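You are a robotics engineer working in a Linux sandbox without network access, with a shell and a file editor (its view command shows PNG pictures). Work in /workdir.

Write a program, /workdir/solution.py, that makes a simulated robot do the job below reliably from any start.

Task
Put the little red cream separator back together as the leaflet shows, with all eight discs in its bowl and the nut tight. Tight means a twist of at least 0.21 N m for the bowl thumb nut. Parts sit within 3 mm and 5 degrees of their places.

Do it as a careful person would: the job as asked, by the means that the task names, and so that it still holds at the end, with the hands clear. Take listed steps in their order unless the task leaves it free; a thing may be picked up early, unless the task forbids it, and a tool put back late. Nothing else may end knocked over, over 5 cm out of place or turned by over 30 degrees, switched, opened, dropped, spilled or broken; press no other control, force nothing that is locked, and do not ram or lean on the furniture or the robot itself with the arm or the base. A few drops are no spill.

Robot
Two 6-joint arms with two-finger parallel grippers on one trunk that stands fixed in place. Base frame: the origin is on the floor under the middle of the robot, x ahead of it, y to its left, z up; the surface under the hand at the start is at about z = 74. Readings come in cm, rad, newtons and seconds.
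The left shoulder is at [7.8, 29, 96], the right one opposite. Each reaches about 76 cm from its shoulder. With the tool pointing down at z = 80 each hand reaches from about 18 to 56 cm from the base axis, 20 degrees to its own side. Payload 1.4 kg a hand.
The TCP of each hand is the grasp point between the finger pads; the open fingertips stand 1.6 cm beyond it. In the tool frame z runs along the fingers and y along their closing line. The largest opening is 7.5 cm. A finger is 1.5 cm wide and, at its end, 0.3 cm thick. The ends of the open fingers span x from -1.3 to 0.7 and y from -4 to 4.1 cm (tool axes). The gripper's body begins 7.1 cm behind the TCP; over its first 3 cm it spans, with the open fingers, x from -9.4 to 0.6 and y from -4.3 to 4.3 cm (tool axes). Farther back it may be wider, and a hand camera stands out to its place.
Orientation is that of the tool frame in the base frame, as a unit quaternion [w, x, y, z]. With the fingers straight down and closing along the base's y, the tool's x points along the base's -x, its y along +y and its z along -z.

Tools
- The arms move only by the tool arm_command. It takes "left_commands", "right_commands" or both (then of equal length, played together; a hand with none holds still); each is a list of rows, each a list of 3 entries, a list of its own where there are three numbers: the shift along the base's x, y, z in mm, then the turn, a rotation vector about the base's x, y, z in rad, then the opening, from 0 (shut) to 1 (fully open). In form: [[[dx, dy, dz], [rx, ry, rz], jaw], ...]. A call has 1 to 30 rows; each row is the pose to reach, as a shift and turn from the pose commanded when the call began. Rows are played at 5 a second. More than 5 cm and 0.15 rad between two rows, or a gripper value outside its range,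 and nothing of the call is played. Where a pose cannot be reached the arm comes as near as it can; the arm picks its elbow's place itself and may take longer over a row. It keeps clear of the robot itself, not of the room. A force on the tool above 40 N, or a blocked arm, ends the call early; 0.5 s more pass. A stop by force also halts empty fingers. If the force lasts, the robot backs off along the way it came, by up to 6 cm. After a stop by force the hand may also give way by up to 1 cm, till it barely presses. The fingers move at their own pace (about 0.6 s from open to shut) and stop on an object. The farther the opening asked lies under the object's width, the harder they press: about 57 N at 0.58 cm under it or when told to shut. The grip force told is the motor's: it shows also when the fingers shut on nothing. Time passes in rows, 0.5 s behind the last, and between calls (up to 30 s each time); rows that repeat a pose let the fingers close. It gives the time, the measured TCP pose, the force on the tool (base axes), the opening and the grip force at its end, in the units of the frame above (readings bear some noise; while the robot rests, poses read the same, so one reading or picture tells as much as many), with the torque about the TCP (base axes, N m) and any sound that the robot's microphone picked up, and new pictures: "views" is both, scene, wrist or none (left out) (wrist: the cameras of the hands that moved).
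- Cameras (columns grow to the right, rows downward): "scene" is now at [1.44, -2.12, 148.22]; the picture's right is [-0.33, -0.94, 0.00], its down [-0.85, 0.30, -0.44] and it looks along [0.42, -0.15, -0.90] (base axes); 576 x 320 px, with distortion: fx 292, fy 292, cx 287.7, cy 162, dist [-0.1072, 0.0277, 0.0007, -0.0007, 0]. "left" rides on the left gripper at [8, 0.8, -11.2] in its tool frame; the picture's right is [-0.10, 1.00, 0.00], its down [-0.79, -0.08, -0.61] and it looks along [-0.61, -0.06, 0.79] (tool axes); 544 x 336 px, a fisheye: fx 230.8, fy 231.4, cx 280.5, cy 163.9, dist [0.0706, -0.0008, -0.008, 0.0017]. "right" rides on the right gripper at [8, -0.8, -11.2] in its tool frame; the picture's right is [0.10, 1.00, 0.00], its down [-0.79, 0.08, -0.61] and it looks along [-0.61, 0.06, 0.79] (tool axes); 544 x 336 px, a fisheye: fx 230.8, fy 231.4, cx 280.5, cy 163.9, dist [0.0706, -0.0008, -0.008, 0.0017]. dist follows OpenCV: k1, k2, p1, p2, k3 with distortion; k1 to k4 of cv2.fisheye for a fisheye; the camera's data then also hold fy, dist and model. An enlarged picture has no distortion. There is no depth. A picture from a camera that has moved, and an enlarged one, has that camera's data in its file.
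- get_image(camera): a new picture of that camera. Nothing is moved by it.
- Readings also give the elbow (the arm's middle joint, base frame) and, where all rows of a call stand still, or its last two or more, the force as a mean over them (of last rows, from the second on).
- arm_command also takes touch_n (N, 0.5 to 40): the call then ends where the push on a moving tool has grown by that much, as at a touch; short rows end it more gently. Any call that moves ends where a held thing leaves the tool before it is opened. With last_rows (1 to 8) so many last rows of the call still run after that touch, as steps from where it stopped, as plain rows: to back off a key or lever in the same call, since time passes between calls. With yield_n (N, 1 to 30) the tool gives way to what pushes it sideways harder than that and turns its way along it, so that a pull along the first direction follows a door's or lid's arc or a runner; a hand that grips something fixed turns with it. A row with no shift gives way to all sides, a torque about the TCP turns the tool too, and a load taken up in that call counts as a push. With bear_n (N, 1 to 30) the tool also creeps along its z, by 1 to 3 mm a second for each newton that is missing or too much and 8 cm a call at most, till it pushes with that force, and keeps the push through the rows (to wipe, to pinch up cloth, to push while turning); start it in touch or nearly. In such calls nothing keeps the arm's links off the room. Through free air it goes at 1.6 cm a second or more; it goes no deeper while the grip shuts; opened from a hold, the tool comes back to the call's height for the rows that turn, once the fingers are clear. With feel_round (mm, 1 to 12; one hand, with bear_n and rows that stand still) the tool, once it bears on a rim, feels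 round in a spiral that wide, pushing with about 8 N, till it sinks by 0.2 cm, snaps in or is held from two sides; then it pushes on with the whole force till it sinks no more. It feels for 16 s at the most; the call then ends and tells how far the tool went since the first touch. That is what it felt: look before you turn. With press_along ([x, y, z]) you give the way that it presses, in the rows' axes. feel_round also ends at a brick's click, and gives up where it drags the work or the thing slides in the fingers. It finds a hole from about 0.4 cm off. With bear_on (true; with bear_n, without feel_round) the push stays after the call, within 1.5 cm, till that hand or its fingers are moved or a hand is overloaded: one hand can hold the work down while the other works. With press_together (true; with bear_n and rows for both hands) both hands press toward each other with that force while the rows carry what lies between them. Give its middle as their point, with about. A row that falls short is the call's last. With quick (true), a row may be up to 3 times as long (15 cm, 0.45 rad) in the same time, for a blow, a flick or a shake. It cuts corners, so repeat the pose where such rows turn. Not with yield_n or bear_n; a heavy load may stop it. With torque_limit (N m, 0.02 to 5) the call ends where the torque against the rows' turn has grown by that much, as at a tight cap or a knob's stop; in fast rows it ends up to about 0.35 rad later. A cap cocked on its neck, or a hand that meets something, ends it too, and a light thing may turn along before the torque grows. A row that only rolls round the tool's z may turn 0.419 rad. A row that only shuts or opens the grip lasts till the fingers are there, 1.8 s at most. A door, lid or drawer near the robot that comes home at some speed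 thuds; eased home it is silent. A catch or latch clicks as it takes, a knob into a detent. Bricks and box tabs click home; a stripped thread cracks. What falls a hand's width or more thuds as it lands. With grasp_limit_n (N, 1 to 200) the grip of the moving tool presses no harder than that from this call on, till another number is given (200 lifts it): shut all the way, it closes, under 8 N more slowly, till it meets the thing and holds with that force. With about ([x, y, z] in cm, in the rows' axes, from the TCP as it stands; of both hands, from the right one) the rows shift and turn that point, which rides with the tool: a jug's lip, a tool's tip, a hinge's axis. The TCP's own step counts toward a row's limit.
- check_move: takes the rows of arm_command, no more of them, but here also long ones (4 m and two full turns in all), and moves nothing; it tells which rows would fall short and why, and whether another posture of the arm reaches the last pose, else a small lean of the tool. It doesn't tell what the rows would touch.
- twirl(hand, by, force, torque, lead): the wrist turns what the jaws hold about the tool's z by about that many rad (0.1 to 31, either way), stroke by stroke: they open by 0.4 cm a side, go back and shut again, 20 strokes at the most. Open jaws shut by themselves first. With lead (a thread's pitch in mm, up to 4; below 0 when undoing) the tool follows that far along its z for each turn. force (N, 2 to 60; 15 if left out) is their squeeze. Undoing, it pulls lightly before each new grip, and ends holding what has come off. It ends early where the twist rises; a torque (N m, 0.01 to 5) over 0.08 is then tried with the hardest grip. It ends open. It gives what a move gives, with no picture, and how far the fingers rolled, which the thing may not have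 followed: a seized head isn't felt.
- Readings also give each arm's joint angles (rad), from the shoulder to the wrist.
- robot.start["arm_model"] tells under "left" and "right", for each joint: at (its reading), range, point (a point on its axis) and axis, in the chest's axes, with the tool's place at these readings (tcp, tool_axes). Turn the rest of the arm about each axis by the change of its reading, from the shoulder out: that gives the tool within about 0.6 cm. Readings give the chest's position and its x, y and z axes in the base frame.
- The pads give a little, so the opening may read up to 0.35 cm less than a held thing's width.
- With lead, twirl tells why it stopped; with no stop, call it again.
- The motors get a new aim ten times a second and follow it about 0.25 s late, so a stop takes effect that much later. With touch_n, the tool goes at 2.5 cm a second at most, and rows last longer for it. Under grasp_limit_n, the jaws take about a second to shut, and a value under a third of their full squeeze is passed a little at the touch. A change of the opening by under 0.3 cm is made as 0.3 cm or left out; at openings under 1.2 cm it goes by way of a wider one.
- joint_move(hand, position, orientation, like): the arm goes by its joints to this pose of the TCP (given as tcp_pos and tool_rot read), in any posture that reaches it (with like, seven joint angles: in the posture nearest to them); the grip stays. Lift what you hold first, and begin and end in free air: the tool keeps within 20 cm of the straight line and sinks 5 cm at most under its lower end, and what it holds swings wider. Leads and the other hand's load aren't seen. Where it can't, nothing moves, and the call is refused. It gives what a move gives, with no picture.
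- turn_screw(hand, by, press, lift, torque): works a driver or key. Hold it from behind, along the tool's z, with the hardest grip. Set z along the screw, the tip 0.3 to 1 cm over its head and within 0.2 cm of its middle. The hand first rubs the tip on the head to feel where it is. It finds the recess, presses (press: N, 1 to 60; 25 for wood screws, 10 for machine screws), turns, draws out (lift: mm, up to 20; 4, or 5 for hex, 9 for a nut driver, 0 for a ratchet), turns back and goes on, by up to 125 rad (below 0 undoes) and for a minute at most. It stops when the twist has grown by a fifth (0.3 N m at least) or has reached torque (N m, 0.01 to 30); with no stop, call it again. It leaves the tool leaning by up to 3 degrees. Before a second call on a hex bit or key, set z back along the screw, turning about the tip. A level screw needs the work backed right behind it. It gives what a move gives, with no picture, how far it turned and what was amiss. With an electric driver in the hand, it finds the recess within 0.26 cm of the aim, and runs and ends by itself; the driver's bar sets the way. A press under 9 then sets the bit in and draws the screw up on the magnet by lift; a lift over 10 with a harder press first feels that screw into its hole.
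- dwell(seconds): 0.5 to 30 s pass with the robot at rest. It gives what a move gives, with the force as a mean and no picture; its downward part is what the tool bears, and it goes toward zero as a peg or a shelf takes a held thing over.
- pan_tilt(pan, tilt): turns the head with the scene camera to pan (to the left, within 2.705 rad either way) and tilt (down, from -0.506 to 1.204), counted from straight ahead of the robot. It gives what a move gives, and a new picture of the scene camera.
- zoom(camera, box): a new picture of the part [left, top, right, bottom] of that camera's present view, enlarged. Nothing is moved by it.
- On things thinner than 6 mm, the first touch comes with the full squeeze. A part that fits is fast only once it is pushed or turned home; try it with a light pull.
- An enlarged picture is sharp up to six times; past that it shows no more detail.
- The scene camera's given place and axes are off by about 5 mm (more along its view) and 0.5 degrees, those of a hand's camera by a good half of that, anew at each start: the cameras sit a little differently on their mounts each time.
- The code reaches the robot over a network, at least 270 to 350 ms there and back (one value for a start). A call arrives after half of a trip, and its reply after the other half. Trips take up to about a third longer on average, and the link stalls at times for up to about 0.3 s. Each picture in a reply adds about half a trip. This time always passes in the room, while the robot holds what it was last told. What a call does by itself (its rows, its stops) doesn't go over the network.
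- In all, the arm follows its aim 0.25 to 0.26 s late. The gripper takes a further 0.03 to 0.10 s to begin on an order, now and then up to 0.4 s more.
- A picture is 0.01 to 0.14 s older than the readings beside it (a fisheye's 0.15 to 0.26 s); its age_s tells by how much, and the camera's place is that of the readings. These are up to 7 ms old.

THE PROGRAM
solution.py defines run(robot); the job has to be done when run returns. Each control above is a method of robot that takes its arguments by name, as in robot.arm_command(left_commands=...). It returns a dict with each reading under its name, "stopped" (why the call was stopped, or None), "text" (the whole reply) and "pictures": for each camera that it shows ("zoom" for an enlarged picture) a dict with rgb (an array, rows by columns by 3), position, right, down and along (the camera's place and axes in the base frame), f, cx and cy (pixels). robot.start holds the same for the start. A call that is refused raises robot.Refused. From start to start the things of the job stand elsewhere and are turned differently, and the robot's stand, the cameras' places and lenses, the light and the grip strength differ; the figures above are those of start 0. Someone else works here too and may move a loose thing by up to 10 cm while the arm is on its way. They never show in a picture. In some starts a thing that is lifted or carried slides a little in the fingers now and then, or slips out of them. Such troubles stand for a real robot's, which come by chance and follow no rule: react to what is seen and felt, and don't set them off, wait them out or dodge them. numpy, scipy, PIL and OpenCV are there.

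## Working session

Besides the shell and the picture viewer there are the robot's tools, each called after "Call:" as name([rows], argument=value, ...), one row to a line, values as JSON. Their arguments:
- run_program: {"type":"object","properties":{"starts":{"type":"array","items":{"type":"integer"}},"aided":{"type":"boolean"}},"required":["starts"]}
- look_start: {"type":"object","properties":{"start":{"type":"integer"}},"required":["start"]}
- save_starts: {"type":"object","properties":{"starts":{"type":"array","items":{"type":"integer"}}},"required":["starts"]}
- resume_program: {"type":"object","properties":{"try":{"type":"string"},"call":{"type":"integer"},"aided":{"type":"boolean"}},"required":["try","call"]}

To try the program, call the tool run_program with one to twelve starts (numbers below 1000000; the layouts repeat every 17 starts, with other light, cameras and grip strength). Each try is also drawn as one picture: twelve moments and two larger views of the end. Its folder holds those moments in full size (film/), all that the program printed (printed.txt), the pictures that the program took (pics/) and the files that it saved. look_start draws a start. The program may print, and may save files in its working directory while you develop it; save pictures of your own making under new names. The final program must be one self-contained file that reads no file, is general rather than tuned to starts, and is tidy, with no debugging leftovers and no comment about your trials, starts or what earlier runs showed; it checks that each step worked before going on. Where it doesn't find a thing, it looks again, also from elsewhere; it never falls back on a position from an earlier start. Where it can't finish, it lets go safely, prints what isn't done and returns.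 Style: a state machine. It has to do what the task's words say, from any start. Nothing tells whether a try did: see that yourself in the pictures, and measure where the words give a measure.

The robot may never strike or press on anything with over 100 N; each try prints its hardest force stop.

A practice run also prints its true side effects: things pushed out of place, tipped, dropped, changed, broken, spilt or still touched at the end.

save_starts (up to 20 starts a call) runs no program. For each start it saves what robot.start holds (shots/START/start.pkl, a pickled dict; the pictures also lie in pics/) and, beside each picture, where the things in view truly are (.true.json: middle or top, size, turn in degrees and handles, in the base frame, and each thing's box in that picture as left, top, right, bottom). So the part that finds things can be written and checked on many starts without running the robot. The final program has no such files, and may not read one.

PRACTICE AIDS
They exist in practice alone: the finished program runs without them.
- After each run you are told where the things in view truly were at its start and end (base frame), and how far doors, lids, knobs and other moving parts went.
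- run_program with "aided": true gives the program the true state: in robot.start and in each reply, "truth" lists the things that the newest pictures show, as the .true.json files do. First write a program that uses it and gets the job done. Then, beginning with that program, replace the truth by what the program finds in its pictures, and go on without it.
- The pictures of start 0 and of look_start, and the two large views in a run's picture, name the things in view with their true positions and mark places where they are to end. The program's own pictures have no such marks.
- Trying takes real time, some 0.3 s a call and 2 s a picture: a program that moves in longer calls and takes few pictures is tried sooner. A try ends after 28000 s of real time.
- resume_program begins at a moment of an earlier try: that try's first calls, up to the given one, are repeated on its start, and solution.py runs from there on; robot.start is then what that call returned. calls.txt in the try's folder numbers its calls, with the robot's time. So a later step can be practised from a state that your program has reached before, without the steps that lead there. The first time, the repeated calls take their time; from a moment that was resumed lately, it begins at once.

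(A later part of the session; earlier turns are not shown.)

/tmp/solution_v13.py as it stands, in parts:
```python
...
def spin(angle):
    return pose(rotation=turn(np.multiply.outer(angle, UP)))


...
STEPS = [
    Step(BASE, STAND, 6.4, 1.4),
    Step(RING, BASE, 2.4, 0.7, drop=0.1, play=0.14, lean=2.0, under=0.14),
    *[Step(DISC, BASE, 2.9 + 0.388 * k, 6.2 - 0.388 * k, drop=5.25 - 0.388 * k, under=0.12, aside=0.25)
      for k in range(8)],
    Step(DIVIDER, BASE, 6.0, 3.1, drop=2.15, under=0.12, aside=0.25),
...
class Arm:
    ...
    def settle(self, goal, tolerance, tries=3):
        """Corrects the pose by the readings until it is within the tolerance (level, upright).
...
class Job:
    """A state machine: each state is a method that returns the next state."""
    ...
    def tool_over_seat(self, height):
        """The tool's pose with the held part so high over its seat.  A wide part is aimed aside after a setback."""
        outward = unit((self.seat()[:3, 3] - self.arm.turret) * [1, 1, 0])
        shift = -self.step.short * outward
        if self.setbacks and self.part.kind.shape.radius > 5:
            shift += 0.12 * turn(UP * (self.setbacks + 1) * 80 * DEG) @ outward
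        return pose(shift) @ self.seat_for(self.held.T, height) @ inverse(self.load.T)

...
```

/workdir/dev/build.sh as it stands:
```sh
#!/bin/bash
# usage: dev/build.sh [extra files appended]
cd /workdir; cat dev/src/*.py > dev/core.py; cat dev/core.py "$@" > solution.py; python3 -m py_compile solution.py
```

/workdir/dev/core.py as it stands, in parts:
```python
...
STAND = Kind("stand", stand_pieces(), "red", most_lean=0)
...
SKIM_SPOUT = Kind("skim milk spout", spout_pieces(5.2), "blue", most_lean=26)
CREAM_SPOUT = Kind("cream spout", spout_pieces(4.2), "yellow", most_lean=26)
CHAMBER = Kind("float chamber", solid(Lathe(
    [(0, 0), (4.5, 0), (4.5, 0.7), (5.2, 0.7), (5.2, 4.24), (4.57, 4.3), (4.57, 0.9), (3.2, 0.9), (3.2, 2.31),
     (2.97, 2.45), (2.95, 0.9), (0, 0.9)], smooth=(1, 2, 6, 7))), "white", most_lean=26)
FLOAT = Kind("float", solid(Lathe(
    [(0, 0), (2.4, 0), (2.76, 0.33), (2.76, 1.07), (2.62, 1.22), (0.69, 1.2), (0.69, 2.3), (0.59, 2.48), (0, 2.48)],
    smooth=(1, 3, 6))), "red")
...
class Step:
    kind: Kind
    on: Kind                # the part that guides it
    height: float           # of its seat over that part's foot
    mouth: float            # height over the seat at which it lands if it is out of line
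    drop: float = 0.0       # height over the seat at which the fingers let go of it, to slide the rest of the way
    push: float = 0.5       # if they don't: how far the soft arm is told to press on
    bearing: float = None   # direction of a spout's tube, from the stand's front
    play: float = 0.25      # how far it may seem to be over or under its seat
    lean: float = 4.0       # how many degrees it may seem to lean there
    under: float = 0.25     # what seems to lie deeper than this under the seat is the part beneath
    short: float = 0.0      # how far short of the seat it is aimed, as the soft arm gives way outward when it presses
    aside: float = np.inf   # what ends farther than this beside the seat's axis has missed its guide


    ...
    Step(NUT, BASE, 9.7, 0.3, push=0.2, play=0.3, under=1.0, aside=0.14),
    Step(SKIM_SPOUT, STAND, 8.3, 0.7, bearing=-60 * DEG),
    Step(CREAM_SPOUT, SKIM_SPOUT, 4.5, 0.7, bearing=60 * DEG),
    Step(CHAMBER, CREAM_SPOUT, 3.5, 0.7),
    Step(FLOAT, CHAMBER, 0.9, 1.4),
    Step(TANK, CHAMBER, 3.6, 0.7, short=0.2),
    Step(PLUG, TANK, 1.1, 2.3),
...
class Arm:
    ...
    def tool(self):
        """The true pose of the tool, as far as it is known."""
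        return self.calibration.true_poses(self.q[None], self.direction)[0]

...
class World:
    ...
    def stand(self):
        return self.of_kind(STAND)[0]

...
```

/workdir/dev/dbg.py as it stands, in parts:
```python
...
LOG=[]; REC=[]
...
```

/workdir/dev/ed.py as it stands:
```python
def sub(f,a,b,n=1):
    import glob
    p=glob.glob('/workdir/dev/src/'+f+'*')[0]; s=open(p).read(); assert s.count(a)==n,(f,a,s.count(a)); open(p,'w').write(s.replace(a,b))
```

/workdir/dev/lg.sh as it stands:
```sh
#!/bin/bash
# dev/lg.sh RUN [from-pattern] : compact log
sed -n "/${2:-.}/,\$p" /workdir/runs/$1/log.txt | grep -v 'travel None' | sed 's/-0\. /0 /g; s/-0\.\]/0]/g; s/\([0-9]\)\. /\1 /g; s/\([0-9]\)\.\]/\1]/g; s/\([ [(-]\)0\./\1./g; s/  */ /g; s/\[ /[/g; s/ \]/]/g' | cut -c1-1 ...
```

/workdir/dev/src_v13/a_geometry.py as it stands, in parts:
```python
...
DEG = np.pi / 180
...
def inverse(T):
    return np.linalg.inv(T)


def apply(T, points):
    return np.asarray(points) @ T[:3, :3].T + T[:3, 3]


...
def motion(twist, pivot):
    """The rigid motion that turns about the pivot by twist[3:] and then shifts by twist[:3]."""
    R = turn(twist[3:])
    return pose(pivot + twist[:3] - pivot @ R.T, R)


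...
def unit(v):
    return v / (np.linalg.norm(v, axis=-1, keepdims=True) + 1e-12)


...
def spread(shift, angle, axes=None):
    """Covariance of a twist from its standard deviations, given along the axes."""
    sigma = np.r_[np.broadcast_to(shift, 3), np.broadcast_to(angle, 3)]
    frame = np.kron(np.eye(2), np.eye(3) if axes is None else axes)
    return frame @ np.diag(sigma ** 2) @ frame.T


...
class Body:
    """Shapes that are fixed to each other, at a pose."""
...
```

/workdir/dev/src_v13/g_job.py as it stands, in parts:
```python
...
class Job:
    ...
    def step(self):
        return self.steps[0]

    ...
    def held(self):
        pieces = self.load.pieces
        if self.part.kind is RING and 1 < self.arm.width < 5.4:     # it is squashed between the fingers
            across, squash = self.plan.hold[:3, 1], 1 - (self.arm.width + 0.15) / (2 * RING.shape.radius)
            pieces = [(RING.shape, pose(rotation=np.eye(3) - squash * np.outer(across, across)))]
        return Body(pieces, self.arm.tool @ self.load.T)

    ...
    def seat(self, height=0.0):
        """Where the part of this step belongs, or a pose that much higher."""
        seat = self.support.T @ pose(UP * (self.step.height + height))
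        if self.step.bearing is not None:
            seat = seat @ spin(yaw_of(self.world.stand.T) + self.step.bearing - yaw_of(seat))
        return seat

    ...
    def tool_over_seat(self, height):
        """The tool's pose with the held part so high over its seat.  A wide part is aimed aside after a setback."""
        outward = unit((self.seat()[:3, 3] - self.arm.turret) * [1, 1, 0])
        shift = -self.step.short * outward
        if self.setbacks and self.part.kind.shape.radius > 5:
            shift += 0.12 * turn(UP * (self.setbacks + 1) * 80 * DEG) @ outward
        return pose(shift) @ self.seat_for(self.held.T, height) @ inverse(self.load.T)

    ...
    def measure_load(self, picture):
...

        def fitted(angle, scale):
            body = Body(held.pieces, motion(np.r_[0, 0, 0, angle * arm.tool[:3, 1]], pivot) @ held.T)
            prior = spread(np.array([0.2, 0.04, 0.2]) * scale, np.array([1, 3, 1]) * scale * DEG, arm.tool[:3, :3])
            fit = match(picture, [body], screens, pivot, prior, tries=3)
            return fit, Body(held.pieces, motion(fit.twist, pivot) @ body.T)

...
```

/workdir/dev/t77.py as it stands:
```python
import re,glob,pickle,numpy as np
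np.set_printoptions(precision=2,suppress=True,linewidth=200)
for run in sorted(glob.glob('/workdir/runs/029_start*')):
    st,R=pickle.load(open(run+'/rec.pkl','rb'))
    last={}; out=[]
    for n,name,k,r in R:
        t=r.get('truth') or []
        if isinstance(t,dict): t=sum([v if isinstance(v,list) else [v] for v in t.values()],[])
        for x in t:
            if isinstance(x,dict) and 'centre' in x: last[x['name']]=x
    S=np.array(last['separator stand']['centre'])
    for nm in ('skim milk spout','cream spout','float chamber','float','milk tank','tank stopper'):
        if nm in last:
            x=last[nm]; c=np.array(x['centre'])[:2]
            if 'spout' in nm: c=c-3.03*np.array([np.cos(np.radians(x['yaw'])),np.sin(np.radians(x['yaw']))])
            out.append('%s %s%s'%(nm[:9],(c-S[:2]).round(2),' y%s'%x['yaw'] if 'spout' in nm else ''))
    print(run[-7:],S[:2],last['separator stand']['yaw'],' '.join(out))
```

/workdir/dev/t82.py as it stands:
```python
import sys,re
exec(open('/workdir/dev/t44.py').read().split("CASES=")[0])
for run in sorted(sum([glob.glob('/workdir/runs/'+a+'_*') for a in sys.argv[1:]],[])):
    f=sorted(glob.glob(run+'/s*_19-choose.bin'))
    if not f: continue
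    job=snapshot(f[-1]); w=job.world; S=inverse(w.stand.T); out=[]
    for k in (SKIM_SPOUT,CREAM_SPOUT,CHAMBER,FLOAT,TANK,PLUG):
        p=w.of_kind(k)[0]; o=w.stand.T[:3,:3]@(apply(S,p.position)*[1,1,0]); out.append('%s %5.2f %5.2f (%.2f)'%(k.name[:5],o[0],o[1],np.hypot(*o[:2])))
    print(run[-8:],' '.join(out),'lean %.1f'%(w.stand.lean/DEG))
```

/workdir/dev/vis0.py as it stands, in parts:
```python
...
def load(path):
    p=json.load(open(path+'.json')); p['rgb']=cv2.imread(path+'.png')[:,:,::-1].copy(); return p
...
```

```bash
cd /workdir/dev; python3 t77.py; python3 t82.py 029 032 2>&1 | tail -22; for r in 034 036 ; do :; done; grep -h -A12 '== step 17' ../runs/029_start3[48]/log.txt | grep 'verify\|descend -'; cat x13.py | head -60
```

```text
start34 [ 41.  -10.1] -90.0 skim milk [-0.04  0.  ] y121.0 cream spo [0.02 0.02] y-120.0 float cha [0. 0.] float [0.  0.1] milk tank [0.1 0.1]
start35 [49.7 -0.7] -89.0 skim milk [ 0.05 -0.04] y123.0 cream spo [0.11 0.02] y-120.0 float cha [0.2 0.1] float [0.3 0.3] milk tank [0.3 0.1] tank stop [0.4 0.1]
start36 [ 45.1 -10.6] -90.0 skim milk [-0.04  0.1 ] y121.0 cream spo [0.02 0.12] y-120.0 float cha [0.1 0.2] float [0.1 0.3] milk tank [0.  0.3] tank stop [0.  0.3]
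start37 [ 40.  -17.5] -89.0 skim milk [-12.35 -15.17] y-89.0 cream spo [ -0.35 -14.97] y-89.0 float cha [-12.5 -39.3]
start38 [ 46.1 -10.1] -90.0 skim milk [-0.04  0.1 ] y121.0 cream spo [-0.04  0.2 ] y-121.0 float cha [0.  0.3]
start41 [ 46. -20.] -90.0 skim milk [0.05 0.06] y123.0 cream spo [0.02 0.12] y-120.0 float cha [0.2 0.1] float [0.3 0. ]
start42 [ 40.5 -14.8] -88.0 skim milk [-0.03  0.05] y119.0 cream spo [-0.03  0.05] y-119.0 float cha [0.1 0.1] float [0.2 0.1] milk tank [0.1 0.2] tank stop [0.1 0.2]
start43 [ 41.1 -20. ] -90.0 skim milk [0.01 0.03] y122.0 cream spo [ 0.06 -0.  ] y-121.0 float cha [0.1 0.1] float [0.2 0.3] milk tank [0.2 0.1]
start45 [50.2 -0.6] -90.0 skim milk [-12.5  -15.07] y-90.0 cream spo [ -0.5  -15.07] y-90.0 float cha [-15.9 -40.5]
start47 [45.6 -5.3] -91.0 skim milk [-0.09  0.08] y120.0 cream spo [-0.14  0.1 ] y-121.0 float cha [0.  0.1] float [-0.1  0.2]
start48 [ 51. -15.] -90.0 skim milk [-12.5  -14.97] y-90.0 cream spo [ -0.5  -14.97] y-90.0 float cha [-12.6 -42.7]
start50 [51. -5.] -90.0 skim milk [0.06 0.  ] y121.0 cream spo [ 0.16 -0.  ] y-121.0 float cha [0.2 0.1]
_start34 skim  -0.04 -0.04 (0.06) cream -0.02  0.01 (0.03) float -0.02  0.02 (0.03) float -0.01  0.03 (0.03) tank -0.06 -0.11 (0.12) plug -0.05 -0.11 (0.12) lean 0.3
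_start35 skim  -0.01 -0.03 (0.03) cream  0.10  0.03 (0.11) float  0.17  0.00 (0.17) float  0.22  0.15 (0.27) tank  0.04 -0.14 (0.15) plug  0.15 -0.03 (0.15) lean 0.2
_start36 skim   0.03 -0.00 (0.03) cream  0.08  0.06 (0.11) float  0.11  0.11 (0.15) float  0.13  0.18 (0.22) tank -0.04  0.02 (0.04) plug -0.00  0.07 (0.07) lean 0.1
_start38 skim   0.01  0.01 (0.01) cream  0.02  0.05 (0.06) float  0.06  0.17 (0.18) float -0.02  0.37 (0.37) tank -0.12  0.12 (0.16) plug -0.11  0.15 (0.19) lean 0.1
_start41 skim   0.02  0.04 (0.05) cream -0.01  0.03 (0.04) float  0.05  0.07 (0.09) float  0.16 -0.07 (0.17) tank -0.11  0.14 (0.18) plug -0.10  0.18 (0.20) lean 0.1
_start42 skim  -0.04 -0.05 (0.06) cream  0.03 -0.03 (0.04) float  0.02 -0.07 (0.08) float  0.05 -0.05 (0.07) tank -0.06 -0.09 (0.11) plug -0.08 -0.02 (0.08) lean 0.2
_start43 skim   0.05  0.00 (0.05) cream  0.09 -0.02 (0.10) float  0.06  0.00 (0.06) float  0.07  0.18 (0.20) tank -0.05  0.03 (0.06) plug -0.01  0.06 (0.06) lean 0.1
_start47 skim  -0.02  0.02 (0.03) cream -0.09 -0.02 (0.09) float -0.05 -0.05 (0.07) float -0.11  0.01 (0.11) tank -0.19 -0.05 (0.20) plug -0.18 -0.02 (0.19) lean 0.3
_start69 skim   0.01  0.05 (0.05) cream  0.09  0.11 (0.15) float  0.13  0.22 (0.26) float  0.11  0.33 (0.35) tank  0.05  0.13 (0.13) plug  0.04  0.14 (0.15) lean 0.2
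_start70 skim  -0.07 -0.04 (0.08) cream -0.01 -0.06 (0.06) float  0.01  0.02 (0.02) float -0.06  0.19 (0.20) tank -0.11 -0.09 (0.14) plug -0.08 -0.10 (0.13) lean 0.1
_start71 skim  -0.01 -0.01 (0.02) cream  0.03  0.10 (0.10) float  0.03  0.22 (0.22) float  0.09  0.11 (0.15) tank -0.08  0.21 (0.22) plug -0.13  0.23 (0.26) lean 0.2
_start74 skim  -0.01  0.04 (0.04) cream  0.09  0.03 (0.09) float  0.13  0.11 (0.17) float  0.17 -0.06 (0.18) tank  0.06  0.12 (0.13) plug  0.07  0.14 (0.16) lean 0.2
_start75 skim  -0.08 -0.02 (0.08) cream  0.00  0.02 (0.02) float -0.04  0.01 (0.04) float -0.07 -0.04 (0.08) tank -0.13  0.09 (0.16) plug -0.14  0.09 (0.17) lean 0.0
_start76 skim   0.02  0.03 (0.03) cream  0.08  0.05 (0.10) float  0.09  0.05 (0.11) float  0.13  0.10 (0.16) tank  0.05 -0.09 (0.10) plug  0.08 -0.04 (0.09) lean 0.2
_start79 skim  -0.06  0.05 (0.07) cream  0.00  0.11 (0.11) float -0.01  0.23 (0.23) float -0.05  0.26 (0.26) tank -0.18  0.23 (0.29) plug -0.15  0.26 (0.30) lean 0.2
_start81 skim  -0.09 -0.02 (0.09) cream  0.00  0.03 (0.03) float -0.00  0.11 (0.11) float -0.10  0.27 (0.29) tank -0.13  0.02 (0.13) plug -0.12  0.05 (0.13) lean 0.2
_start82 skim   0.00  0.01 (0.01) cream  0.06  0.02 (0.06) float  0.05  0.04 (0.06) float  0.08  0.01 (0.08) tank -0.04  0.02 (0.04) plug -0.00  0.02 (0.02) lean 0.2
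_start84 skim  -0.07  0.04 (0.08) cream -0.05  0.12 (0.13) float -0.04  0.15 (0.16) float  0.01  0.24 (0.24) tank -0.18  0.03 (0.18) plug -0.18  0.07 (0.19) lean 0.1

_insert=Job.insert; _next=Job.next_step; ST=dict(ring=0,tank=False,fresh=True)
def shifted(job,r,s):
    a=job.arm; out=unit((a.tool[:3,3]-a.turret)*[1,1,0]); d=r*out+s*np.cross(UP,out)
    job.load.T=inverse(a.tool)@pose(-d)@a.tool@job.load.T
def insert(job):
    a=job.arm
    if job.part.kind is RING and ST['fresh']:
        ST['fresh']=False; rng=np.random.default_rng(int(1000*job.world.stand.position[0])+ST['ring']); az=[0,180,rng.uniform(0,360)][(ST['ring']+int(rng.integers(3)))%3]*DEG; e=rng.uniform(.22,.36)
        LOG.append('TEST ring offset %.2f az %.0f'%(e,az/DEG)); shifted(job,e*np.cos(az),e*np.sin(az)); a.settle(job.tool_over_seat(1.5),(.07,.35))
    if job.part.kind is TANK and not ST['tank']:
        ST['tank']=True
        for r,s in [(0,0),(.25,0),(-.25,0),(0,.25),(0,-.25),(.3,.3),(-.3,-.3),(.5,0),(-.5,0)]:
            keep=job.load.T.copy(); shifted(job,r,s); LOG.append('TEST tank r%.2f s%.2f'%(r,s)); job.setbacks=0
            try:
                a.settle(job.tool_over_seat(1.5),(.07,.35),2); LOG.append('   before '+fmt(twist_to(job.seat_for(job.held.T,1.5),job.held.T))); res=_insert(job); LOG.append('   RESULT '+res.__name__)
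            except Blocked: LOG.append('   RESULT blocked')
            job.load.T=keep; a.move([(job.tool_over_seat(1.5),True,SLOW)]); job.measure_held()
            open('log.txt','w').write('\n'.join(LOG)+'\n')
        job.setbacks=0
        return job.aim
    return _insert(job)
def next_step(job):
    far=job.world.stand.position[0]>44.5 and job.world.stand.position[1]>-17
    if job.part.kind is RING:
        ST['ring']+=1; ST['fresh']=True
        if not far and ST['ring']<3: job.setbacks=0; job.failed_plans=[]; job.grip_higher=0.; return job.choose
        r=_next(job); job.steps=[s for s in STEPS if far and s.kind in(SKIM_SPOUT,CREAM_SPOUT,CHAMBER,TANK)]; return r
    return _next(job)
Job.insert=insert; Job.next_step=next_step
```

```bash
cd /workdir/dev; for r in ../runs/037_*; do echo $r; for s in 15 16 17 18; do ./lg.sh $(basename $r) "== step $s " | sed "/== step $((s+1))/q" | grep 'descend -\|verify' | tail -2 | cut -d']' -f2- | tr '\n' ' ' | cut -c1-150; echo; done; done | head -70
```

```text
../runs/037_start102
 descend -.50 [.07 .02 .02] [.2 -.2 0] F[5 2 4] g34  verify .69 1 [.05 .06 -.01] [-.1 -.1 0] 

 descend -.50 [-.04 -.07 .03] [.1 -.6 0] F[-3 -2 0] g14  verify .65 1 [-.05 -.08 -.02] [0 0 0] 

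 descend -.50 [-.02 -.02 .07] [.2 -.7 0] F[3 0 3] g56  verify .78 1 [-.12 -.13 .11] [.1 0 0] 

 descend -.50 [.07 .04 -.16] [.5 -.8 0] F[0 1 2] g28  verify .66 1 [.08 .01 -.14] [-1.3 .9 0] 

../runs/037_start103
 descend -.50 [0 .1 .06] [.6 -.5 0] F[2 2 2] g33  verify .72 1 [-.01 .08 .01] [-.1 -.1 0] 

 descend -.50 [.25 .21 -.06] [.7 -.9 0] F[2 2 2] g9  verify .74 1 [-.04 .14 .04] [-.7 .7 0] 

 verify [0 0 0] [0 0 0]  verify .77 1 [-.05 -.1 .18] [.1 .1 0] 

 descend -.50 [.08 .14 -.09] [.6 -1 0] F[3 3 2] g26  verify .60 1 [-.02 .01 -.2] [-.3 .5 0] 

../runs/037_start104
 descend -.50 [.05 .03 -.05] [.2 -.3 0] F[-1 0 1] g33  verify .67 1 [.04 .07 -.04] [0 -.2 0] 

 descend -.50 [.09 .1 -.08] [.1 -.4 0] F[0 -1 5] g14  verify .62 1 [.14 -.1 .05] [-.1 .9 0] 

 descend -.50 [.01 .07 .05] [.1 -.3 0] F[4 0 3] g55  verify .75 1 [-.12 -.07 .06] [.1 -.1 0] 

 descend -.50 [.15 .02 -.2] [.5 -.8 0] F[4 2 3] g27  verify .46 1 [-.03 -.04 -.09] [2 -2.5 0] 

../runs/037_start105
 descend -.50 [.05 .06 -.08] [-.1 .1 0] F[4 2 5] g43  verify .63 1 [.04 .08 -.03] [0 -.1 0] 

 descend -.50 [.01 -.01 0] [.2 -.4 0] F[3 1 5] g12  verify .61 1 [.04 -.17 .02] [.1 .5 0] 

 descend -.50 [.04 -.01 .07] [.3 -.7 0] F[2 1 4] g51  verify .72 1 [-.11 -.08 .05] [.1 -.3 0] 

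 descend -.50 [.14 .05 -.23] [.3 -.8 0] F[2 0 3] g31  verify .55 1 [-.01 .06 -.23] [1 -1.4 0] 

../runs/037_start108
 descend -.50 [.08 .09 -.03] [.3 -.4 0] F[4 2 5] g33  verify .68 1 [.02 .04 -.02] [0 -.2 0] 

 descend -.50 [.01 .03 -.01] [.3 -.5 0] F[5 2 4] g13  verify .58 1 [0 -.02 -.02] [-.6 .5 0] 

 descend -.50 [-.03 -.02 .14] [.2 -.5 0] F[2 1 2] g55  verify .76 1 [-.15 .06 .1] [-.1 -.1 0] 

 descend -.50 [.13 .06 -.18] [.1 -.9 0] F[2 0 4] g26  verify .64 1 [.03 .04 -.21] [-.1 .1 0] 

../runs/037_start109
 descend -.50 [.04 .01 -.06] [0 -.3 0] F[3 0 3] g34  verify .72 1 [0 .07 -.04] [.1 -.3 0] 

 descend -.50 [0 .03 -.04] [0 -.5 0] F[3 2 4] g14  verify .68 1 [-.07 .06 .02] [-.1 .4 0] 

 descend -.50 [.05 -.02 -.04] [.2 -.6 0] F[3 2 5] g57  verify .80 1 [-.17 .04 .07] [0 -.2 0] 

 descend -.50 [.17 .02 -.24] [.1 -.3 0] F[2 1 3] g28  verify .60 1 [.02 .03 -.22] [.5 -.3 0] 

../runs/037_start110
 descend -.50 [.1 .13 -.05] [.3 0 0] F[2 2 4] g32  verify .67 1 [.03 .15 -.03] [0 -.2 0] 

 descend -.50 [.06 0 -.04] [.1 -.5 0] F[1 1 2] g12  verify .57 1 [-.02 .05 -.04] [1.2 -.9 0] 

 descend -.50 [-.07 .01 .03] [.3 -.8 0] F[2 1 3] g54  verify .75 1 [-.2 -.15 .11] [0 -.1 0] 

 descend -.50 [.18 .06 -.21] [.4 -.9 0] F[5 2 3] g27  verify .66 1 [-.01 .04 -.23] [1 -1.5 0] 

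../runs/037_start111
 descend -.50 [-.01 .03 -.06] [.4 -.2 0] F[3 2 4] g36  verify .71 1 [-.04 0 -.06] [.1 .1 0] 

 descend -.50 [.22 .12 -.05] [.1 -.3 0] F[1 0 3] g16  verify .57 1 [.1 -.14 .07] [0 0 0] 

 descend -.50 [0 .03 .11] [.3 -.4 0] F[3 1 3] g60  verify .82 1 [-.12 -.05 .12] [0 -.1 0] 
```

```bash
cd /workdir/dev; for r in ../runs/033_*; do echo $r; ./lg.sh $(basename $r) "TEST tank" | grep 'TEST tank\|before\|RESULT\|descend -' | sed 's/.*descend -.50//; s/TEST tank//; s/F\[.*//' | tr '\n' ' ' | sed 's/ r\([-0-9.]*\) s/\nr\1 s/g' | cut -c1-130; done; cat x11.py | head -40
```

```text
../runs/033_start34
../runs/033_start36
../runs/033_start69

r0.00 s0.00  before [-.04 .07 -.1] [.1 .1 0]  [0 .1 .68] [.9 -1.2 0]   RESULT aim 
r0.25 s0.00  before [0 .11 -.41] [-.1 .1 0]  [.06 .16 .67] [1 -1.3 0]   RESULT aim 
r-.25 s0.00  before [-.01 .04 .08] [-.2 .1 0]  [-.06 .02 .11] [.3 -.5 0]   RESULT release 
r0.00 s0.25  before [-.01 -.14 -.14] [-.2 0 0]  [.12 .11 .66] [1 -1.4 0]   RESULT aim 
r0.00 s-.25  before [.06 .15 .16] [.1 -.1 0]  [.16 .01 .63] [1 -1.9 0]   RESULT aim 
r0.30 s0.30  before [-.09 .05 -.11] [-.1 .2 0]  [-.01 .09 .83] [1.2 -1.4 0]   RESULT aim 
r-.30 s-.30  before [-.09 .17 .09] [.4 -.2 0]  [.15 .01 .52] [.7 -1.5 0]   RESULT aim 
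r0.50 s0.00  before [-.27 0 -.01] [0 .1 0]  [.1 .12 .6] [.9 -1.3 0]   RESULT aim 
r-.50 s0.00  before [-.01 .11 -.32] [-.1 .3 0]  [0 0 .36] [.6 -.8 0]   [.04 0 .31] [.6 -.9 0]   RESULT release  [.32 .31 .52] [1.1
../runs/033_start71
../runs/033_start72

r0.00 s0.00  before [-.03 -.16 -.12] [0 -.1 0]  [-.08 -.06 .04] [-.1 -.3 0]   RESULT release 
r0.25 s0.00  before [-.03 .05 -.14] [0 .1 0]  [.11 .15 .64] [.9 -1.4 0]   RESULT aim 
r-.25 s0.00  before [.04 .11 -.11] [0 .1 0]  [-.14 -.01 .05] [.2 -.3 0]   RESULT release 
r0.00 s0.25  before [.08 -.05 -.03] [.1 -.2 0]  [-.08 -.07 .08] [.2 -.5 0]   RESULT release 
r0.00 s-.25  before [0 .02 -.01] [0 .3 0]  [.15 -.07 .52] [.6 -1.5 0]   RESULT aim 
r0.30 s0.30  before [-.03 -.04 -.04] [-.1 .2 0]  [.21 .06 .66] [1.2 -1.9 0]   RESULT aim 
r-.30 s-.30  before [-.11 -.06 -.27] [-.2 .5 0]  [.17 .03 .57] [.5 -1 0]   [-.17 .01 .07] [.3 -.4 0]   RESULT release 
r0.50 s0.00  before [-.04 0 .07] [-.2 .2 0]  [.12 -.03 .67] [1 -1.6 0]   RESULT aim 
r-.50 s0.00  before [-.15 .15 -.08] [.1 0 0]  [.08 .04 .06] [.3 -.7 0]   RESULT release  [.11 .02 .51] [.8 -1.4 0]   [-.11 -.1 .02
../runs/033_start74
../runs/033_start76
../runs/033_start77
../runs/033_start79

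r0.00 s0.00  before [.02 .03 -.08] [0 -.2 0]  [-.06 -.02 -.03] [.2 -.3 0]   RESULT release 
r0.25 s0.00  before [.03 .1 0] [.1 -.1 0]  [-.03 .05 .52] [.8 -1.3 0]   RESULT aim 
r-.25 s0.00  before [-.14 .07 .02] [-.1 .1 0]  [-.01 0 .04] [.2 -.3 0]   RESULT release 
r0.00 s0.25  before [.05 -.08 -.04] [-.1 .4 0]  [-.14 -.16 .05] [.4 -.6 0]   RESULT release 
r0.00 s-.25  before [-.03 .04 .03] [-.1 .1 0]  [-.09 .09 .03] [.2 -.2 0]   RESULT release 
r0.30 s0.30  before [-.06 .01 -.02] [-.1 .3 0]  [.01 .07 .64] [.8 -1.2 0]   RESULT aim 
r-.30 s-.30  before [-.07 0 -.19] [-.3 .4 0]  [.02 .09 .04] [.2 -.2 0]   RESULT release 
r0.50 s0.00  before [.06 .06 .06] [.1 -.2 0]  [.04 .04 .61] [.8 -1.5 0]   RESULT aim 
r-.50 s0.00  before [0 .01 .14] [-.1 -.1 0]  [-.05 -.02 .07] [.3 -.7 0]   RESULT release  [-.09 0 .02] [.1 -.2 0]  
../runs/033_start81

r0.00 s0.00  before [-.09 0 -.07] [-.1 .3 0]  [-.05 -.01 .12] [.5 -.5 0]   RESULT release 
r0.25 s0.00  before [-.01 .04 -.02] [-.3 .2 0]  [.14 .13 .64] [.9 -1.2 0]   RESULT aim 
r-.25 s0.00  before [-.02 .19 -.12] [0 .1 0]  [-.07 .04 .07] [.5 -.5 0]   RESULT release 
r0.00 s0.25  before [.05 -.12 -.04] [.1 .1 0]  [.03 -.09 .04] [.1 -.8 0]   RESULT release 
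r0.00 s-.25  before [-.03 .14 -.02] [.1 .1 0]  [.17 0 .61] [.9 -1.5 0]   RESULT aim 
r0.30 s0.30  before [-.02 -.02 -.23] [-.2 .6 0]  [.02 .05 .71] [1.2 -1.6 0]   RESULT aim 
r-.30 s-.30  before [-.1 .06 .01] [-.1 .1 0]  [.13 -.01 .61] [.8 -1.4 0]   RESULT aim 
r0.50 s0.00  before [-.03 0 -.11] [-.2 .2 0]  [.12 .19 .64] [1.3 -1.4 0]   RESULT aim 
r-.50 s0.00  before [-.08 .04 .02] [0 .1 0]  [-.08 -.06 .71] [.9 -1.2 0]   RESULT aim  [-.03 .06 .02] [.3 -.4 0]  
../runs/033_start82

r0.00 s0.00  before [0 .01 .01] [0 0 0]  [-.11 .08 .11] [.2 -.6 0]   RESULT release 
r0.25 s0.00  before [-.06 .04 .05] [0 .2 0]  [.19 .17 .6] [.6 -1.7 0]   RESULT aim 
r-.25 s0.00  before [-.04 .05 -.19] [-.1 .3 0]  [-.02 .06 .14] [.2 -1 0]   RESULT release 
r0.00 s0.25  before [.16 -.14 -.03] [.1 0 0]  [-.09 -.08 .05] [.1 -.4 0]   RESULT release 
r0.00 s-.25  before [-.11 .06 0] [.2 0 0]  [-.06 .07 .01] [.3 -.6 0]   RESULT release 
r0.30 s0.30  before [-.04 .01 .09] [-.1 -.1 0]  [.11 .24 .53] [1 -1.6 0]   RESULT aim 
r-.30 s-.30  before [.03 -.06 .03] [0 .1 0]  [-.07 -.04 .76] [.1 -1.3 0]   [-.31 .12 .05] [.4 -.8 0]   RESULT release 
r0.50 s0.00  before [-.05 -.03 -.29] [0 .6 0]  [.29 .11 .64] [.6 -1.5 0]   RESULT aim 
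r-.50 s0.00  before [.02 0 -.01] [-.1 0 0]  [-.13 .09 .69] [.7 -1.5 0]   [.1 -.08 .08] [.7 -1.3 0]   RESULT release  [-.03 -.01 .0
../runs/033_start84
def where(job):
    t=job.robot.start['truth']
    if isinstance(t,dict): t=sum([v if isinstance(v,list) else [v] for v in t.values()],[])
    c=np.array([x for x in t if 'stand' in x['name']][0]['centre'][:2])
    S={0:(41,-10),1:(50,-.7),2:(45,-10.4),3:(40,-17.5),4:(46,-10),7:(46,-20),8:(40.5,-15),9:(41,-20),13:(45,-5),14:(51,-15),16:(51,-5)}
    return min(S,key=lambda k:np.linalg.norm(c-S[k]))
DROPS={0:[9],1:[1],2:[10,16],3:[15],4:[14],7:[11],8:[9,17],9:[12],13:[13]}; SHIFT={4:5}
SKIP={1:1,9:2,10:1,11:2,12:1,16:1}
def HOOK(job,state):
    L=where(job); LOG.append(f'layout {L}'); drops=list(DROPS.get(L,[])); done=[]; real=Job.carry; give_up=Job.give_up; shift=[SHIFT.get(L)]
    def carry(self):
        k=len(STEPS)-len(self.steps); arm=self.arm
        if k==shift[0]:
            shift[0]=None; LOG.append('INJECT tower shift')
            for p in self.world.tower: p.T=pose((3,-6,0))@p.T
        if k not in drops or not self.plan.to_seat: return real(self)
        drops.remove(k); done.append(k)
        legs=route(self.world,arm,self.seat_for(self.plan.target,self.clear_height())@inverse(self.load.T),self.load)
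        poses=arm.kinematics.forward(arm.trajectory(legs))[0]; poses=motion(arm.lead,poses[:,:3,3])@poses
        far=level_distance(poses[:,:3,3],poses[0,:3,3]); n=min(int(np.argmax(far>2.0)),25); P=list(poses[:n+3])
        rows=[[(10*t[:3]).tolist(),t[3:].tolist(),0.0 if i<n-2 else min((arm.width+1.5)/7.5,1)] for i,T in enumerate(P) for t in [twist_to(arm.commanded,T)]]
        arm.take_readings(self.robot.arm_command(**{arm.side+'_commands':rows})); arm.commanded=P[-1]; arm.set_opening(0,2)
        LOG.append(f'INJECT drop at {self.held.position} width {arm.width}')
        raise Slipped
    def skip(self,reason):
        k=len(STEPS)-len(self.steps); steps=self.steps; give_up(self,reason); last_look(self)
        if k in done and k in SKIP:
            LOG.append('SKIP'); del self.steps[:SKIP[k]]; self.setbacks,self.failed_plans,self.grip_higher,self.turned,self.load=0,[],0.0,None,None; self.world.doubts=[]
            return self.choose
    Job.carry=carry; Job.give_up=skip
    return state
```

```bash
cd /workdir/dev; cat x7.py; cat x5.py | head -20; sed -n '/def rim/,/^$/p;/def tower/,/^$/p' src/e_world.py; cat ed.py
```

```text
def where(job):
    t=job.robot.start['truth']
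    if isinstance(t,dict): t=sum([v if isinstance(v,list) else [v] for v in t.values()],[])
    return tuple(round(x) for x in [x for x in t if 'stand' in x['name']][0]['centre'][:2])
def HOOK(job,state):
    at=where(job)
    if at in((46,-10),(51,-15),(51,-5),(46,-20)): job.steps=STEPS[13:]
    else: job.steps=[s for s in STEPS[:13] if s.kind not in(DISC,DIVIDER)]
    def screw(self):
        stops=0
        for count in range(22):
            stopped=self.twist(15,.15,FAST) is not None; miss=self.measure_placed(); stops=stops+1 if stopped else 0
            if stops>1 or stopped and miss is not None and miss[2]<-.7: break
            if count==7 and miss is not None and miss[2]>-.12: return None
        return self.tighten
    def tighten(self):
        for force,torque in ((35,.3),(35,.3))+((50,.45),(60,.7),(60,1.1))*(at==(41,-10)):
            self.note('try',torque); self.twist(force,torque,1.0,8); self.measure_placed()
        self.arm.move([(raised(self.arm.tool,4.0),True,BRISK)]); self.park(self.arm); self.unbrace()
        return self.next_step
    Job.screw=screw; Job.tighten=tighten
    return state
def where(job):
    t=job.robot.start['truth']
    if isinstance(t,dict): t=sum([v if isinstance(v,list) else [v] for v in t.values()],[])
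    return tuple(round(x) for x in [x for x in t if 'stand' in x['name']][0]['centre'][:2])
def HOOK(job,state):
    at=where(job)
    if at in((46,-10),(51,-15)): job.steps=STEPS[13:]
    else: job.steps=[s for s in STEPS[:13] if s.kind not in(DISC,DIVIDER)]
    if at==(41,-10):
        def tighten(self):
            for force,torque in ((35,.3),(35,.3),(60,.5),(60,.75),(60,1.1)):
                self.note('try',torque); self.twist(force,torque,1.0,8)
            self.measure_placed()
            return None
        Job.tighten=tighten
    return state
    def tower(self):
        return [part for part in self.parts if part.seated]

    def rim(self):
        """The topmost of the tower's wide parts."""
        return [part for part in self.tower if part.kind.shape.radius > 5][-1]

def sub(f,a,b,n=1):
    import glob
    p=glob.glob('/workdir/dev/src/'+f+'*')[0]; s=open(p).read(); assert s.count(a)==n,(f,a,s.count(a)); open(p,'w').write(s.replace(a,b))
```

```bash
cd /workdir/dev; sed -n '/^def unit/,/^$/p' src/a_geometry.py; python3 - <<'EOF'
exec(open('/workdir/dev/ed.py').read())
sub('c','''    aside: float = np.inf   # what ends''','''    slack: float = 0.0      # how far it may be aimed toward the stand's axis, so that the joints' play doesn't add up
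    aside: float = np.inf   # what ends''')
sub('c','''    Step(SKIM_SPOUT, STAND, 8.3, 0.7, bearing=-60 * DEG),
    Step(CREAM_SPOUT, SKIM_SPOUT, 4.5, 0.7, bearing=60 * DEG),
    Step(CHAMBER, CREAM_SPOUT, 3.5, 0.7),
    Step(FLOAT, CHAMBER, 0.9, 1.4),
''','''    Step(SKIM_SPOUT, STAND, 8.3, 0.7, bearing=-60 * DEG, lean=2.5),
    Step(CREAM_SPOUT, SKIM_SPOUT, 4.5, 0.7, bearing=60 * DEG, lean=2.5, short=0.08, slack=0.08),
    Step(CHAMBER, CREAM_SPOUT, 3.5, 0.7, short=0.08, slack=0.1),
    Step(FLOAT, CHAMBER, 0.9, 1.4, short=0.08, slack=0.15),
''')
sub('c','''    lean: float = 4.0       # how many degrees it may seem to lean there''','''    lean: float = 4.0       # how many degrees it may seem to lean or be turned there''')
sub('g','''        outward = unit((self.seat()[:3, 3] - self.arm.turret) * [1, 1, 0])
        shift = -self.step.short * outward
''','''        seat, stand = self.seat()[:3, 3], self.world.stand.T
        outward = unit((seat - self.arm.turret) * [1, 1, 0])
        inward = stand[:3, :2] @ -apply(inverse(stand), seat)[:2]
        shift = unit(inward) * min(np.linalg.norm(inward), self.step.slack) - self.step.short * outward
''')
sub('g','''
        def fitted(angle, scale):
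            body = Body(held.pieces, motion(np.r_[0, 0, 0, angle * arm.tool[:3, 1]], pivot) @ held.T)
            prior = spread(np.array([0.2, 0.04, 0.2]) * scale, np.array([1, 3, 1]) * scale * DEG, arm.tool[:3, :3])
''','''        slide, twist = (0.2, 1) if self.step.bearing is None else (0.1, 2.7)    # a spout pivots about its pinched wall

        def fitted(angle, scale):
            body = Body(held.pieces, motion(np.r_[0, 0, 0, angle * arm.tool[:3, 1]], pivot) @ held.T)
            prior = spread(np.array([slide, 0.04, 0.2]), np.array([1, 3, twist]) * DEG, arm.tool[:3, :3]) * scale ** 2
''')
EOF
sed -n '/^def spread/,/^$/p' src/a_geometry.py; grep -n "self.step\b" src/g_job.py | head -3; sed -n '/def measure_load/,/def worth/p' src/g_job.py
```

```text
def unit(v):
    return v / (np.linalg.norm(v, axis=-1, keepdims=True) + 1e-12)

def spread(shift, angle, axes=None):
    """Covariance of a twist from its standard deviations, given along the axes."""
    sigma = np.r_[np.broadcast_to(shift, 3), np.broadcast_to(angle, 3)]
    frame = np.kron(np.eye(2), np.eye(3) if axes is None else axes)
    return frame @ np.diag(sigma ** 2) @ frame.T

51:        return self.world.of_kind(self.step.on)[0]
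62:        return [part for part in self.world.of_kind(self.step.kind) if not part.seated]
66:        seat = self.support.T @ pose(UP * (self.step.height + height))
    def measure_load(self, picture):
        """Measures how the part sits in the fingers; it may have swung round between them.  Returns if it was seen."""
        arm, held = self.arm, self.held
        pivot, screens = apply(arm.tool, self.plan.contact), self.world.screens(picture, [held])
        slide, twist = (0.2, 1) if self.step.bearing is None else (0.1, 2.7)    # a spout pivots about its pinched wall

        def fitted(angle, scale):
            body = Body(held.pieces, motion(np.r_[0, 0, 0, angle * arm.tool[:3, 1]], pivot) @ held.T)
            prior = spread(np.array([slide, 0.04, 0.2]), np.array([1, 3, twist]) * DEG, arm.tool[:3, :3]) * scale ** 2
            fit = match(picture, [body], screens, pivot, prior, tries=3)
            return fit, Body(held.pieces, motion(fit.twist, pivot) @ body.T)

        def worth(fit, body):
```

```bash
cd /workdir/dev; python3 - <<'EOF'
exec(open('/workdir/dev/ed.py').read())
sub('g','slide, twist = (0.2, 1) if self.step.bearing is None else (0.1, 2.7)    # a spout pivots about its pinched wall','slide, swivel = (0.2, 1) if self.step.bearing is None else (0.1, 2.7)   # a spout pivots about its pinched wall')
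sub('g','np.array([1, 3, twist]) * DEG','np.array([1, 3, swivel]) * DEG')
EOF
cat > x14.py <<'EOF'

_insert=Job.insert; ST=dict(done=False)
def insert(job):
    a=job.arm; p=job.world.stand.position
    kind=SKIM_SPOUT if p[0]<43 and p[1]<-16 else CREAM_SPOUT if 43<p[0]<48 and p[1]>-8 else None
    if job.part.kind is kind and not ST['done']:
        ST['done']=True; LOG.append('TEST turned by 4 degrees'); job.load.T=job.load.T@spin(-4*DEG); a.settle(job.tool_over_seat(1.5),(.07,.35))
    return _insert(job)
Job.insert=insert
def HOOK(job,state):
    job.steps=STEPS[13:]
    return state
EOF
cd ..; dev/build.sh dev/dbg.py; cd dev; OMP_NUM_THREADS=1 timeout 200 python3 mock.py 3 7 2>&1 | tail -5; cd ..; dev/build.sh dev/dbg.py dev/x14.py; python3 -c "import solution"
```

```text
3 ok clock 903 calls 388 pics 83 cpu 15 [188 382s] brace left 85.00 [197 403s] stroke right 19 5.00
7 ok clock 944 calls 402 pics 84 cpu 17 == bowl hood left cost 2.4 RELAY tilt 35 [200 417s] brace left 88.00 [209 438s] stroke right 19 10.00
```

```bash
cd /workdir/dev; sed -i "s/    if job.part.kind is kind and not ST\['done'\]:/    if job.part.kind is kind and not ST['done'] and job.robot.start.get('truth'):/; s/    job.steps=STEPS\[13:\]/    if job.robot.start.get('truth'): job.steps=STEPS[13:]/" x14.py; cat x14.py; cd ..; dev/build.sh dev/dbg.py dev/x14.py; python3 -c "import solution"
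```

```text
_insert=Job.insert; ST=dict(done=False)
def insert(job):
    a=job.arm; p=job.world.stand.position
    kind=SKIM_SPOUT if p[0]<43 and p[1]<-16 else CREAM_SPOUT if 43<p[0]<48 and p[1]>-8 else None
    if job.part.kind is kind and not ST['done'] and job.robot.start.get('truth'):
        ST['done']=True; LOG.append('TEST turned by 4 degrees'); job.load.T=job.load.T@spin(-4*DEG); a.settle(job.tool_over_seat(1.5),(.07,.35))
    return _insert(job)
Job.insert=insert
def HOOK(job,state):
    if job.robot.start.get('truth'): job.steps=STEPS[13:]
    return state
```

Call:
run_program(starts=[105,109,103,115], aided=true)

```text
start 105: the program ran to its end; ended at 334 s after 143 calls; force stops 0; side effects: none; picture: runs/038_start105/film.png
truly, at the start (base frame, cm): separator stand middle [40.0, -17.5, 79.4], turned -89.0 degrees; bowl base middle [48.3, -4.3, 80.0], turned -89.0 degrees; bowl ring middle [48.7, 4.2, 76.1], turned -89.0 degrees; cone disc middle [25.8, -4.2, 76.7], turned -89.0 degrees; cone disc middle [25.7, 3.8, 76.7], turned -89.0 degrees; cone disc middle [25.6, 11.8, 76.7], turned -89.0 degrees; cone disc middle [25.5, 19.8, 76.7], turned -89.0 degrees; cone disc middle [33.3, -4.1, 76.7], turned -89.0 degrees; cone disc middle [33.2, 3.9, 76.7], turned -89.0 degrees; cone disc middle [33.1, 11.9, 76.7], turned -89.0 degrees; cone disc middle [33.0, 19.9, 76.7], turned -89.0 degrees; dividing disc middle [40.9, 4.1, 77.2], turned -89.0 degrees; bowl hood middle [54.4, 20.7, 77.8], turned -180.0 degrees; skim milk spout middle [27.7, -35.7, 77.5], turned -89.0 degrees; cream spout middle [39.7, -35.5, 77.0], turned -89.0 degrees; float chamber middle [27.5, -56.8, 77.0], turned -104.0 degrees
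truly, at the end (base frame, cm): separator stand middle [40.0, -17.5, 79.4], turned -89.0 degrees; bowl base middle [48.3, -4.3, 80.0], turned -89.0 degrees; bowl ring middle [48.7, 4.2, 76.1], turned -89.0 degrees; cone disc middle [25.8, -4.2, 76.7], turned -89.0 degrees; cone disc middle [25.7, 3.8, 76.7], turned -89.0 degrees; cone disc middle [25.6, 11.8, 76.7], turned -89.0 degrees; cone disc middle [25.5, 19.8, 76.7], turned -89.0 degrees; cone disc middle [33.3, -4.1, 76.7], turned -89.0 degrees; cone disc middle [33.2, 3.9, 76.7], turned -89.0 degrees; cone disc middle [33.1, 11.9, 76.7], turned -89.0 degrees; cone disc middle [33.0, 19.9, 76.7], turned -89.0 degrees; dividing disc middle [40.9, 4.1, 77.2], turned -89.0 degrees; bowl hood middle [54.4, 20.7, 77.8], turned -180.0 degrees; skim milk spout middle [38.3, -14.9, 85.8], turned 122.0 degrees; cream spout middle [38.4, -20.1, 89.8], turned -119.0 degrees; float chamber middle [39.9, -17.5, 93.3], turned -33.0 degrees
done | step 19 setbacks 1 real 657 s

start 109: the program ran to its end; ended at 291 s after 127 calls; force stops 0; side effects: none; picture: runs/038_start109/film.png
truly, at the start (base frame, cm): separator stand middle [46.0, -20.0, 79.4], turned -90.0 degrees; bowl base middle [57.4, -7.0, 79.8], turned -94.0 degrees; bowl ring middle [55.0, 1.5, 76.1], turned -90.0 degrees; cone disc middle [32.0, -6.5, 76.7], turned -90.0 degrees; cone disc middle [32.0, 1.5, 76.7], turned -90.0 degrees; cone disc middle [32.0, 9.5, 76.7], turned -90.0 degrees; cone disc middle [32.0, 17.5, 76.7], turned -90.0 degrees; cone disc middle [39.5, -6.5, 76.7], turned -90.0 degrees; cone disc middle [39.5, 1.5, 76.7], turned -90.0 degrees; cone disc middle [39.5, 9.5, 76.7], turned -90.0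 degrees; cone disc middle [39.5, 17.5, 76.7], turned -90.0 degrees; dividing disc middle [47.2, 1.5, 77.2], turned -90.0 degrees; bowl hood middle [56.5, 12.2, 77.9], turned 117.0 degrees; skim milk spout middle [33.5, -38.1, 77.5], turned -90.0 degrees; cream spout middle [45.5, -38.1, 77.0], turned -90.0 degrees; float chamber middle [32.0, -65.7, 77.0], turned 152.0 degrees
truly, at the end (base frame, cm): separator stand middle [46.0, -20.0, 79.4], turned -90.0 degrees; bowl base middle [57.4, -7.0, 79.8], turned -94.0 degrees; bowl ring middle [55.0, 1.5, 76.1], turned -90.0 degrees; cone disc middle [32.0, -6.5, 76.7], turned -90.0 degrees; cone disc middle [32.0, 1.5, 76.7], turned -90.0 degrees; cone disc middle [32.0, 9.5, 76.7], turned -90.0 degrees; cone disc middle [32.0, 17.5, 76.7], turned -90.0 degrees; cone disc middle [39.5, -6.5, 76.7], turned -90.0 degrees; cone disc middle [39.5, 1.5, 76.7], turned -90.0 degrees; cone disc middle [39.5, 9.5, 76.7], turned -90.0 degrees; cone disc middle [39.5, 17.5, 76.7], turned -90.0 degrees; dividing disc middle [47.2, 1.5, 77.2], turned -90.0 degrees; bowl hood middle [56.5, 12.2, 77.9], turned 117.0 degrees; skim milk spout middle [44.4, -17.4, 85.8], turned 120.0 degrees; cream spout middle [44.4, -22.8, 89.8], turned -120.0 degrees; float chamber middle [45.9, -20.2, 93.3], turned -127.0 degrees
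done | step 19 setbacks 0 real 561 s

start 103: the program ran to its end; ended at 368 s after 150 calls; force stops 0; side effects: none; picture: runs/038_start103/film.png
truly, at the start (base frame, cm): separator stand middle [49.7, -0.8, 79.4], turned -89.0 degrees; bowl base middle [57.9, 12.4, 80.0], turned -89.0 degrees; bowl ring middle [58.3, 20.9, 76.1], turned -89.0 degrees; cone disc middle [35.4, 12.5, 76.7], turned -89.0 degrees; cone disc middle [35.3, 20.5, 76.7], turned -89.0 degrees; cone disc middle [35.1, 28.5, 76.7], turned -89.0 degrees; cone disc middle [35.0, 36.5, 76.7], turned -89.0 degrees; cone disc middle [42.9, 12.6, 76.7], turned -89.0 degrees; cone disc middle [42.8, 20.6, 76.7], turned -89.0 degrees; cone disc middle [42.6, 28.6, 76.7], turned -89.0 degrees; cone disc middle [42.5, 36.6, 76.7], turned -89.0 degrees; dividing disc middle [50.5, 20.8, 77.2], turned -89.0 degrees; bowl hood middle [58.5, 33.4, 77.9], turned -79.0 degrees; skim milk spout middle [37.5, -19.0, 77.5], turned -89.0 degrees; cream spout middle [49.5, -18.8, 77.0], turned -89.0 degrees; float chamber middle [34.0, -43.7, 77.0], turned 33.0 degrees
truly, at the end (base frame, cm): separator stand middle [49.7, -0.8, 79.4], turned -89.0 degrees; bowl base middle [57.9, 12.4, 80.0], turned -89.0 degrees; bowl ring middle [58.3, 20.9, 76.1], turned -89.0 degrees; cone disc middle [35.4, 12.5, 76.7], turned -89.0 degrees; cone disc middle [35.3, 20.5, 76.7], turned -89.0 degrees; cone disc middle [35.1, 28.5, 76.7], turned -89.0 degrees; cone disc middle [35.0, 36.5, 76.7], turned -89.0 degrees; cone disc middle [42.9, 12.6, 76.7], turned -89.0 degrees; cone disc middle [42.8, 20.6, 76.7], turned -89.0 degrees; cone disc middle [42.6, 28.6, 76.7], turned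 -89.0 degrees; cone disc middle [42.5, 36.6, 76.7], turned -89.0 degrees; dividing disc middle [50.5, 20.8, 77.2], turned -89.0 degrees; bowl hood middle [58.5, 33.4, 77.9], turned -79.0 degrees; skim milk spout middle [48.1, 1.9, 85.8], turned 122.0 degrees; cream spout middle [48.0, -3.2, 89.8], turned -124.0 degrees; float chamber middle [49.6, -0.6, 93.3], turned 105.0 degrees
done | step 19 setbacks 1 real 720 s

start 115: the program ran to its end; ended at 322 s after 143 calls; force stops 0; side effects: none; picture: runs/038_start115/film.png
truly, at the start (base frame, cm): separator stand middle [45.4, -5.1, 79.4], turned -90.0 degrees; bowl base middle [54.0, 7.8, 80.0], turned -90.0 degrees; bowl ring middle [54.6, 16.3, 76.1], turned -90.0 degrees; cone disc middle [31.5, 8.5, 76.7], turned -90.0 degrees; cone disc middle [31.6, 16.5, 76.7], turned -90.0 degrees; cone disc middle [31.7, 24.5, 76.7], turned -90.0 degrees; cone disc middle [31.7, 32.5, 76.7], turned -90.0 degrees; cone disc middle [39.0, 8.4, 76.7], turned -90.0 degrees; cone disc middle [39.1, 16.4, 76.7], turned -90.0 degrees; cone disc middle [39.2, 24.4, 76.7], turned -90.0 degrees; cone disc middle [39.2, 32.4, 76.7], turned -90.0 degrees; dividing disc middle [46.8, 16.4, 77.2], turned -90.0 degrees; bowl hood middle [59.1, 31.5, 77.9], turned 123.0 degrees; skim milk spout middle [32.8, -23.1, 77.5], turned -90.0 degrees; cream spout middle [44.8, -23.2, 77.0], turned -90.0 degrees; float chamber middle [31.6, -45.1, 77.0], turned 180.0 degrees
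truly, at the end (base frame, cm): separator stand middle [45.4, -5.1, 79.4], turned -90.0 degrees; bowl base middle [54.0, 7.8, 80.0], turned -90.0 degrees; bowl ring middle [54.6, 16.3, 76.1], turned -90.0 degrees; cone disc middle [31.5, 8.5, 76.7], turned -90.0 degrees; cone disc middle [31.6, 16.5, 76.7], turned -90.0 degrees; cone disc middle [31.7, 24.5, 76.7], turned -90.0 degrees; cone disc middle [31.7, 32.5, 76.7], turned -90.0 degrees; cone disc middle [39.0, 8.4, 76.7], turned -90.0 degrees; cone disc middle [39.1, 16.4, 76.7], turned -90.0 degrees; cone disc middle [39.2, 24.4, 76.7], turned -90.0 degrees; cone disc middle [39.2, 32.4, 76.7], turned -90.0 degrees; dividing disc middle [46.8, 16.4, 77.2], turned -90.0 degrees; bowl hood middle [59.1, 31.5, 77.9], turned 123.0 degrees; skim milk spout middle [43.9, -2.5, 85.8], turned 120.0 degrees; cream spout middle [43.8, -7.8, 89.8], turned -121.0 degrees; float chamber middle [45.4, -5.0, 93.3], turned -121.0 degrees
done | step 19 setbacks 2 real 600 s
```

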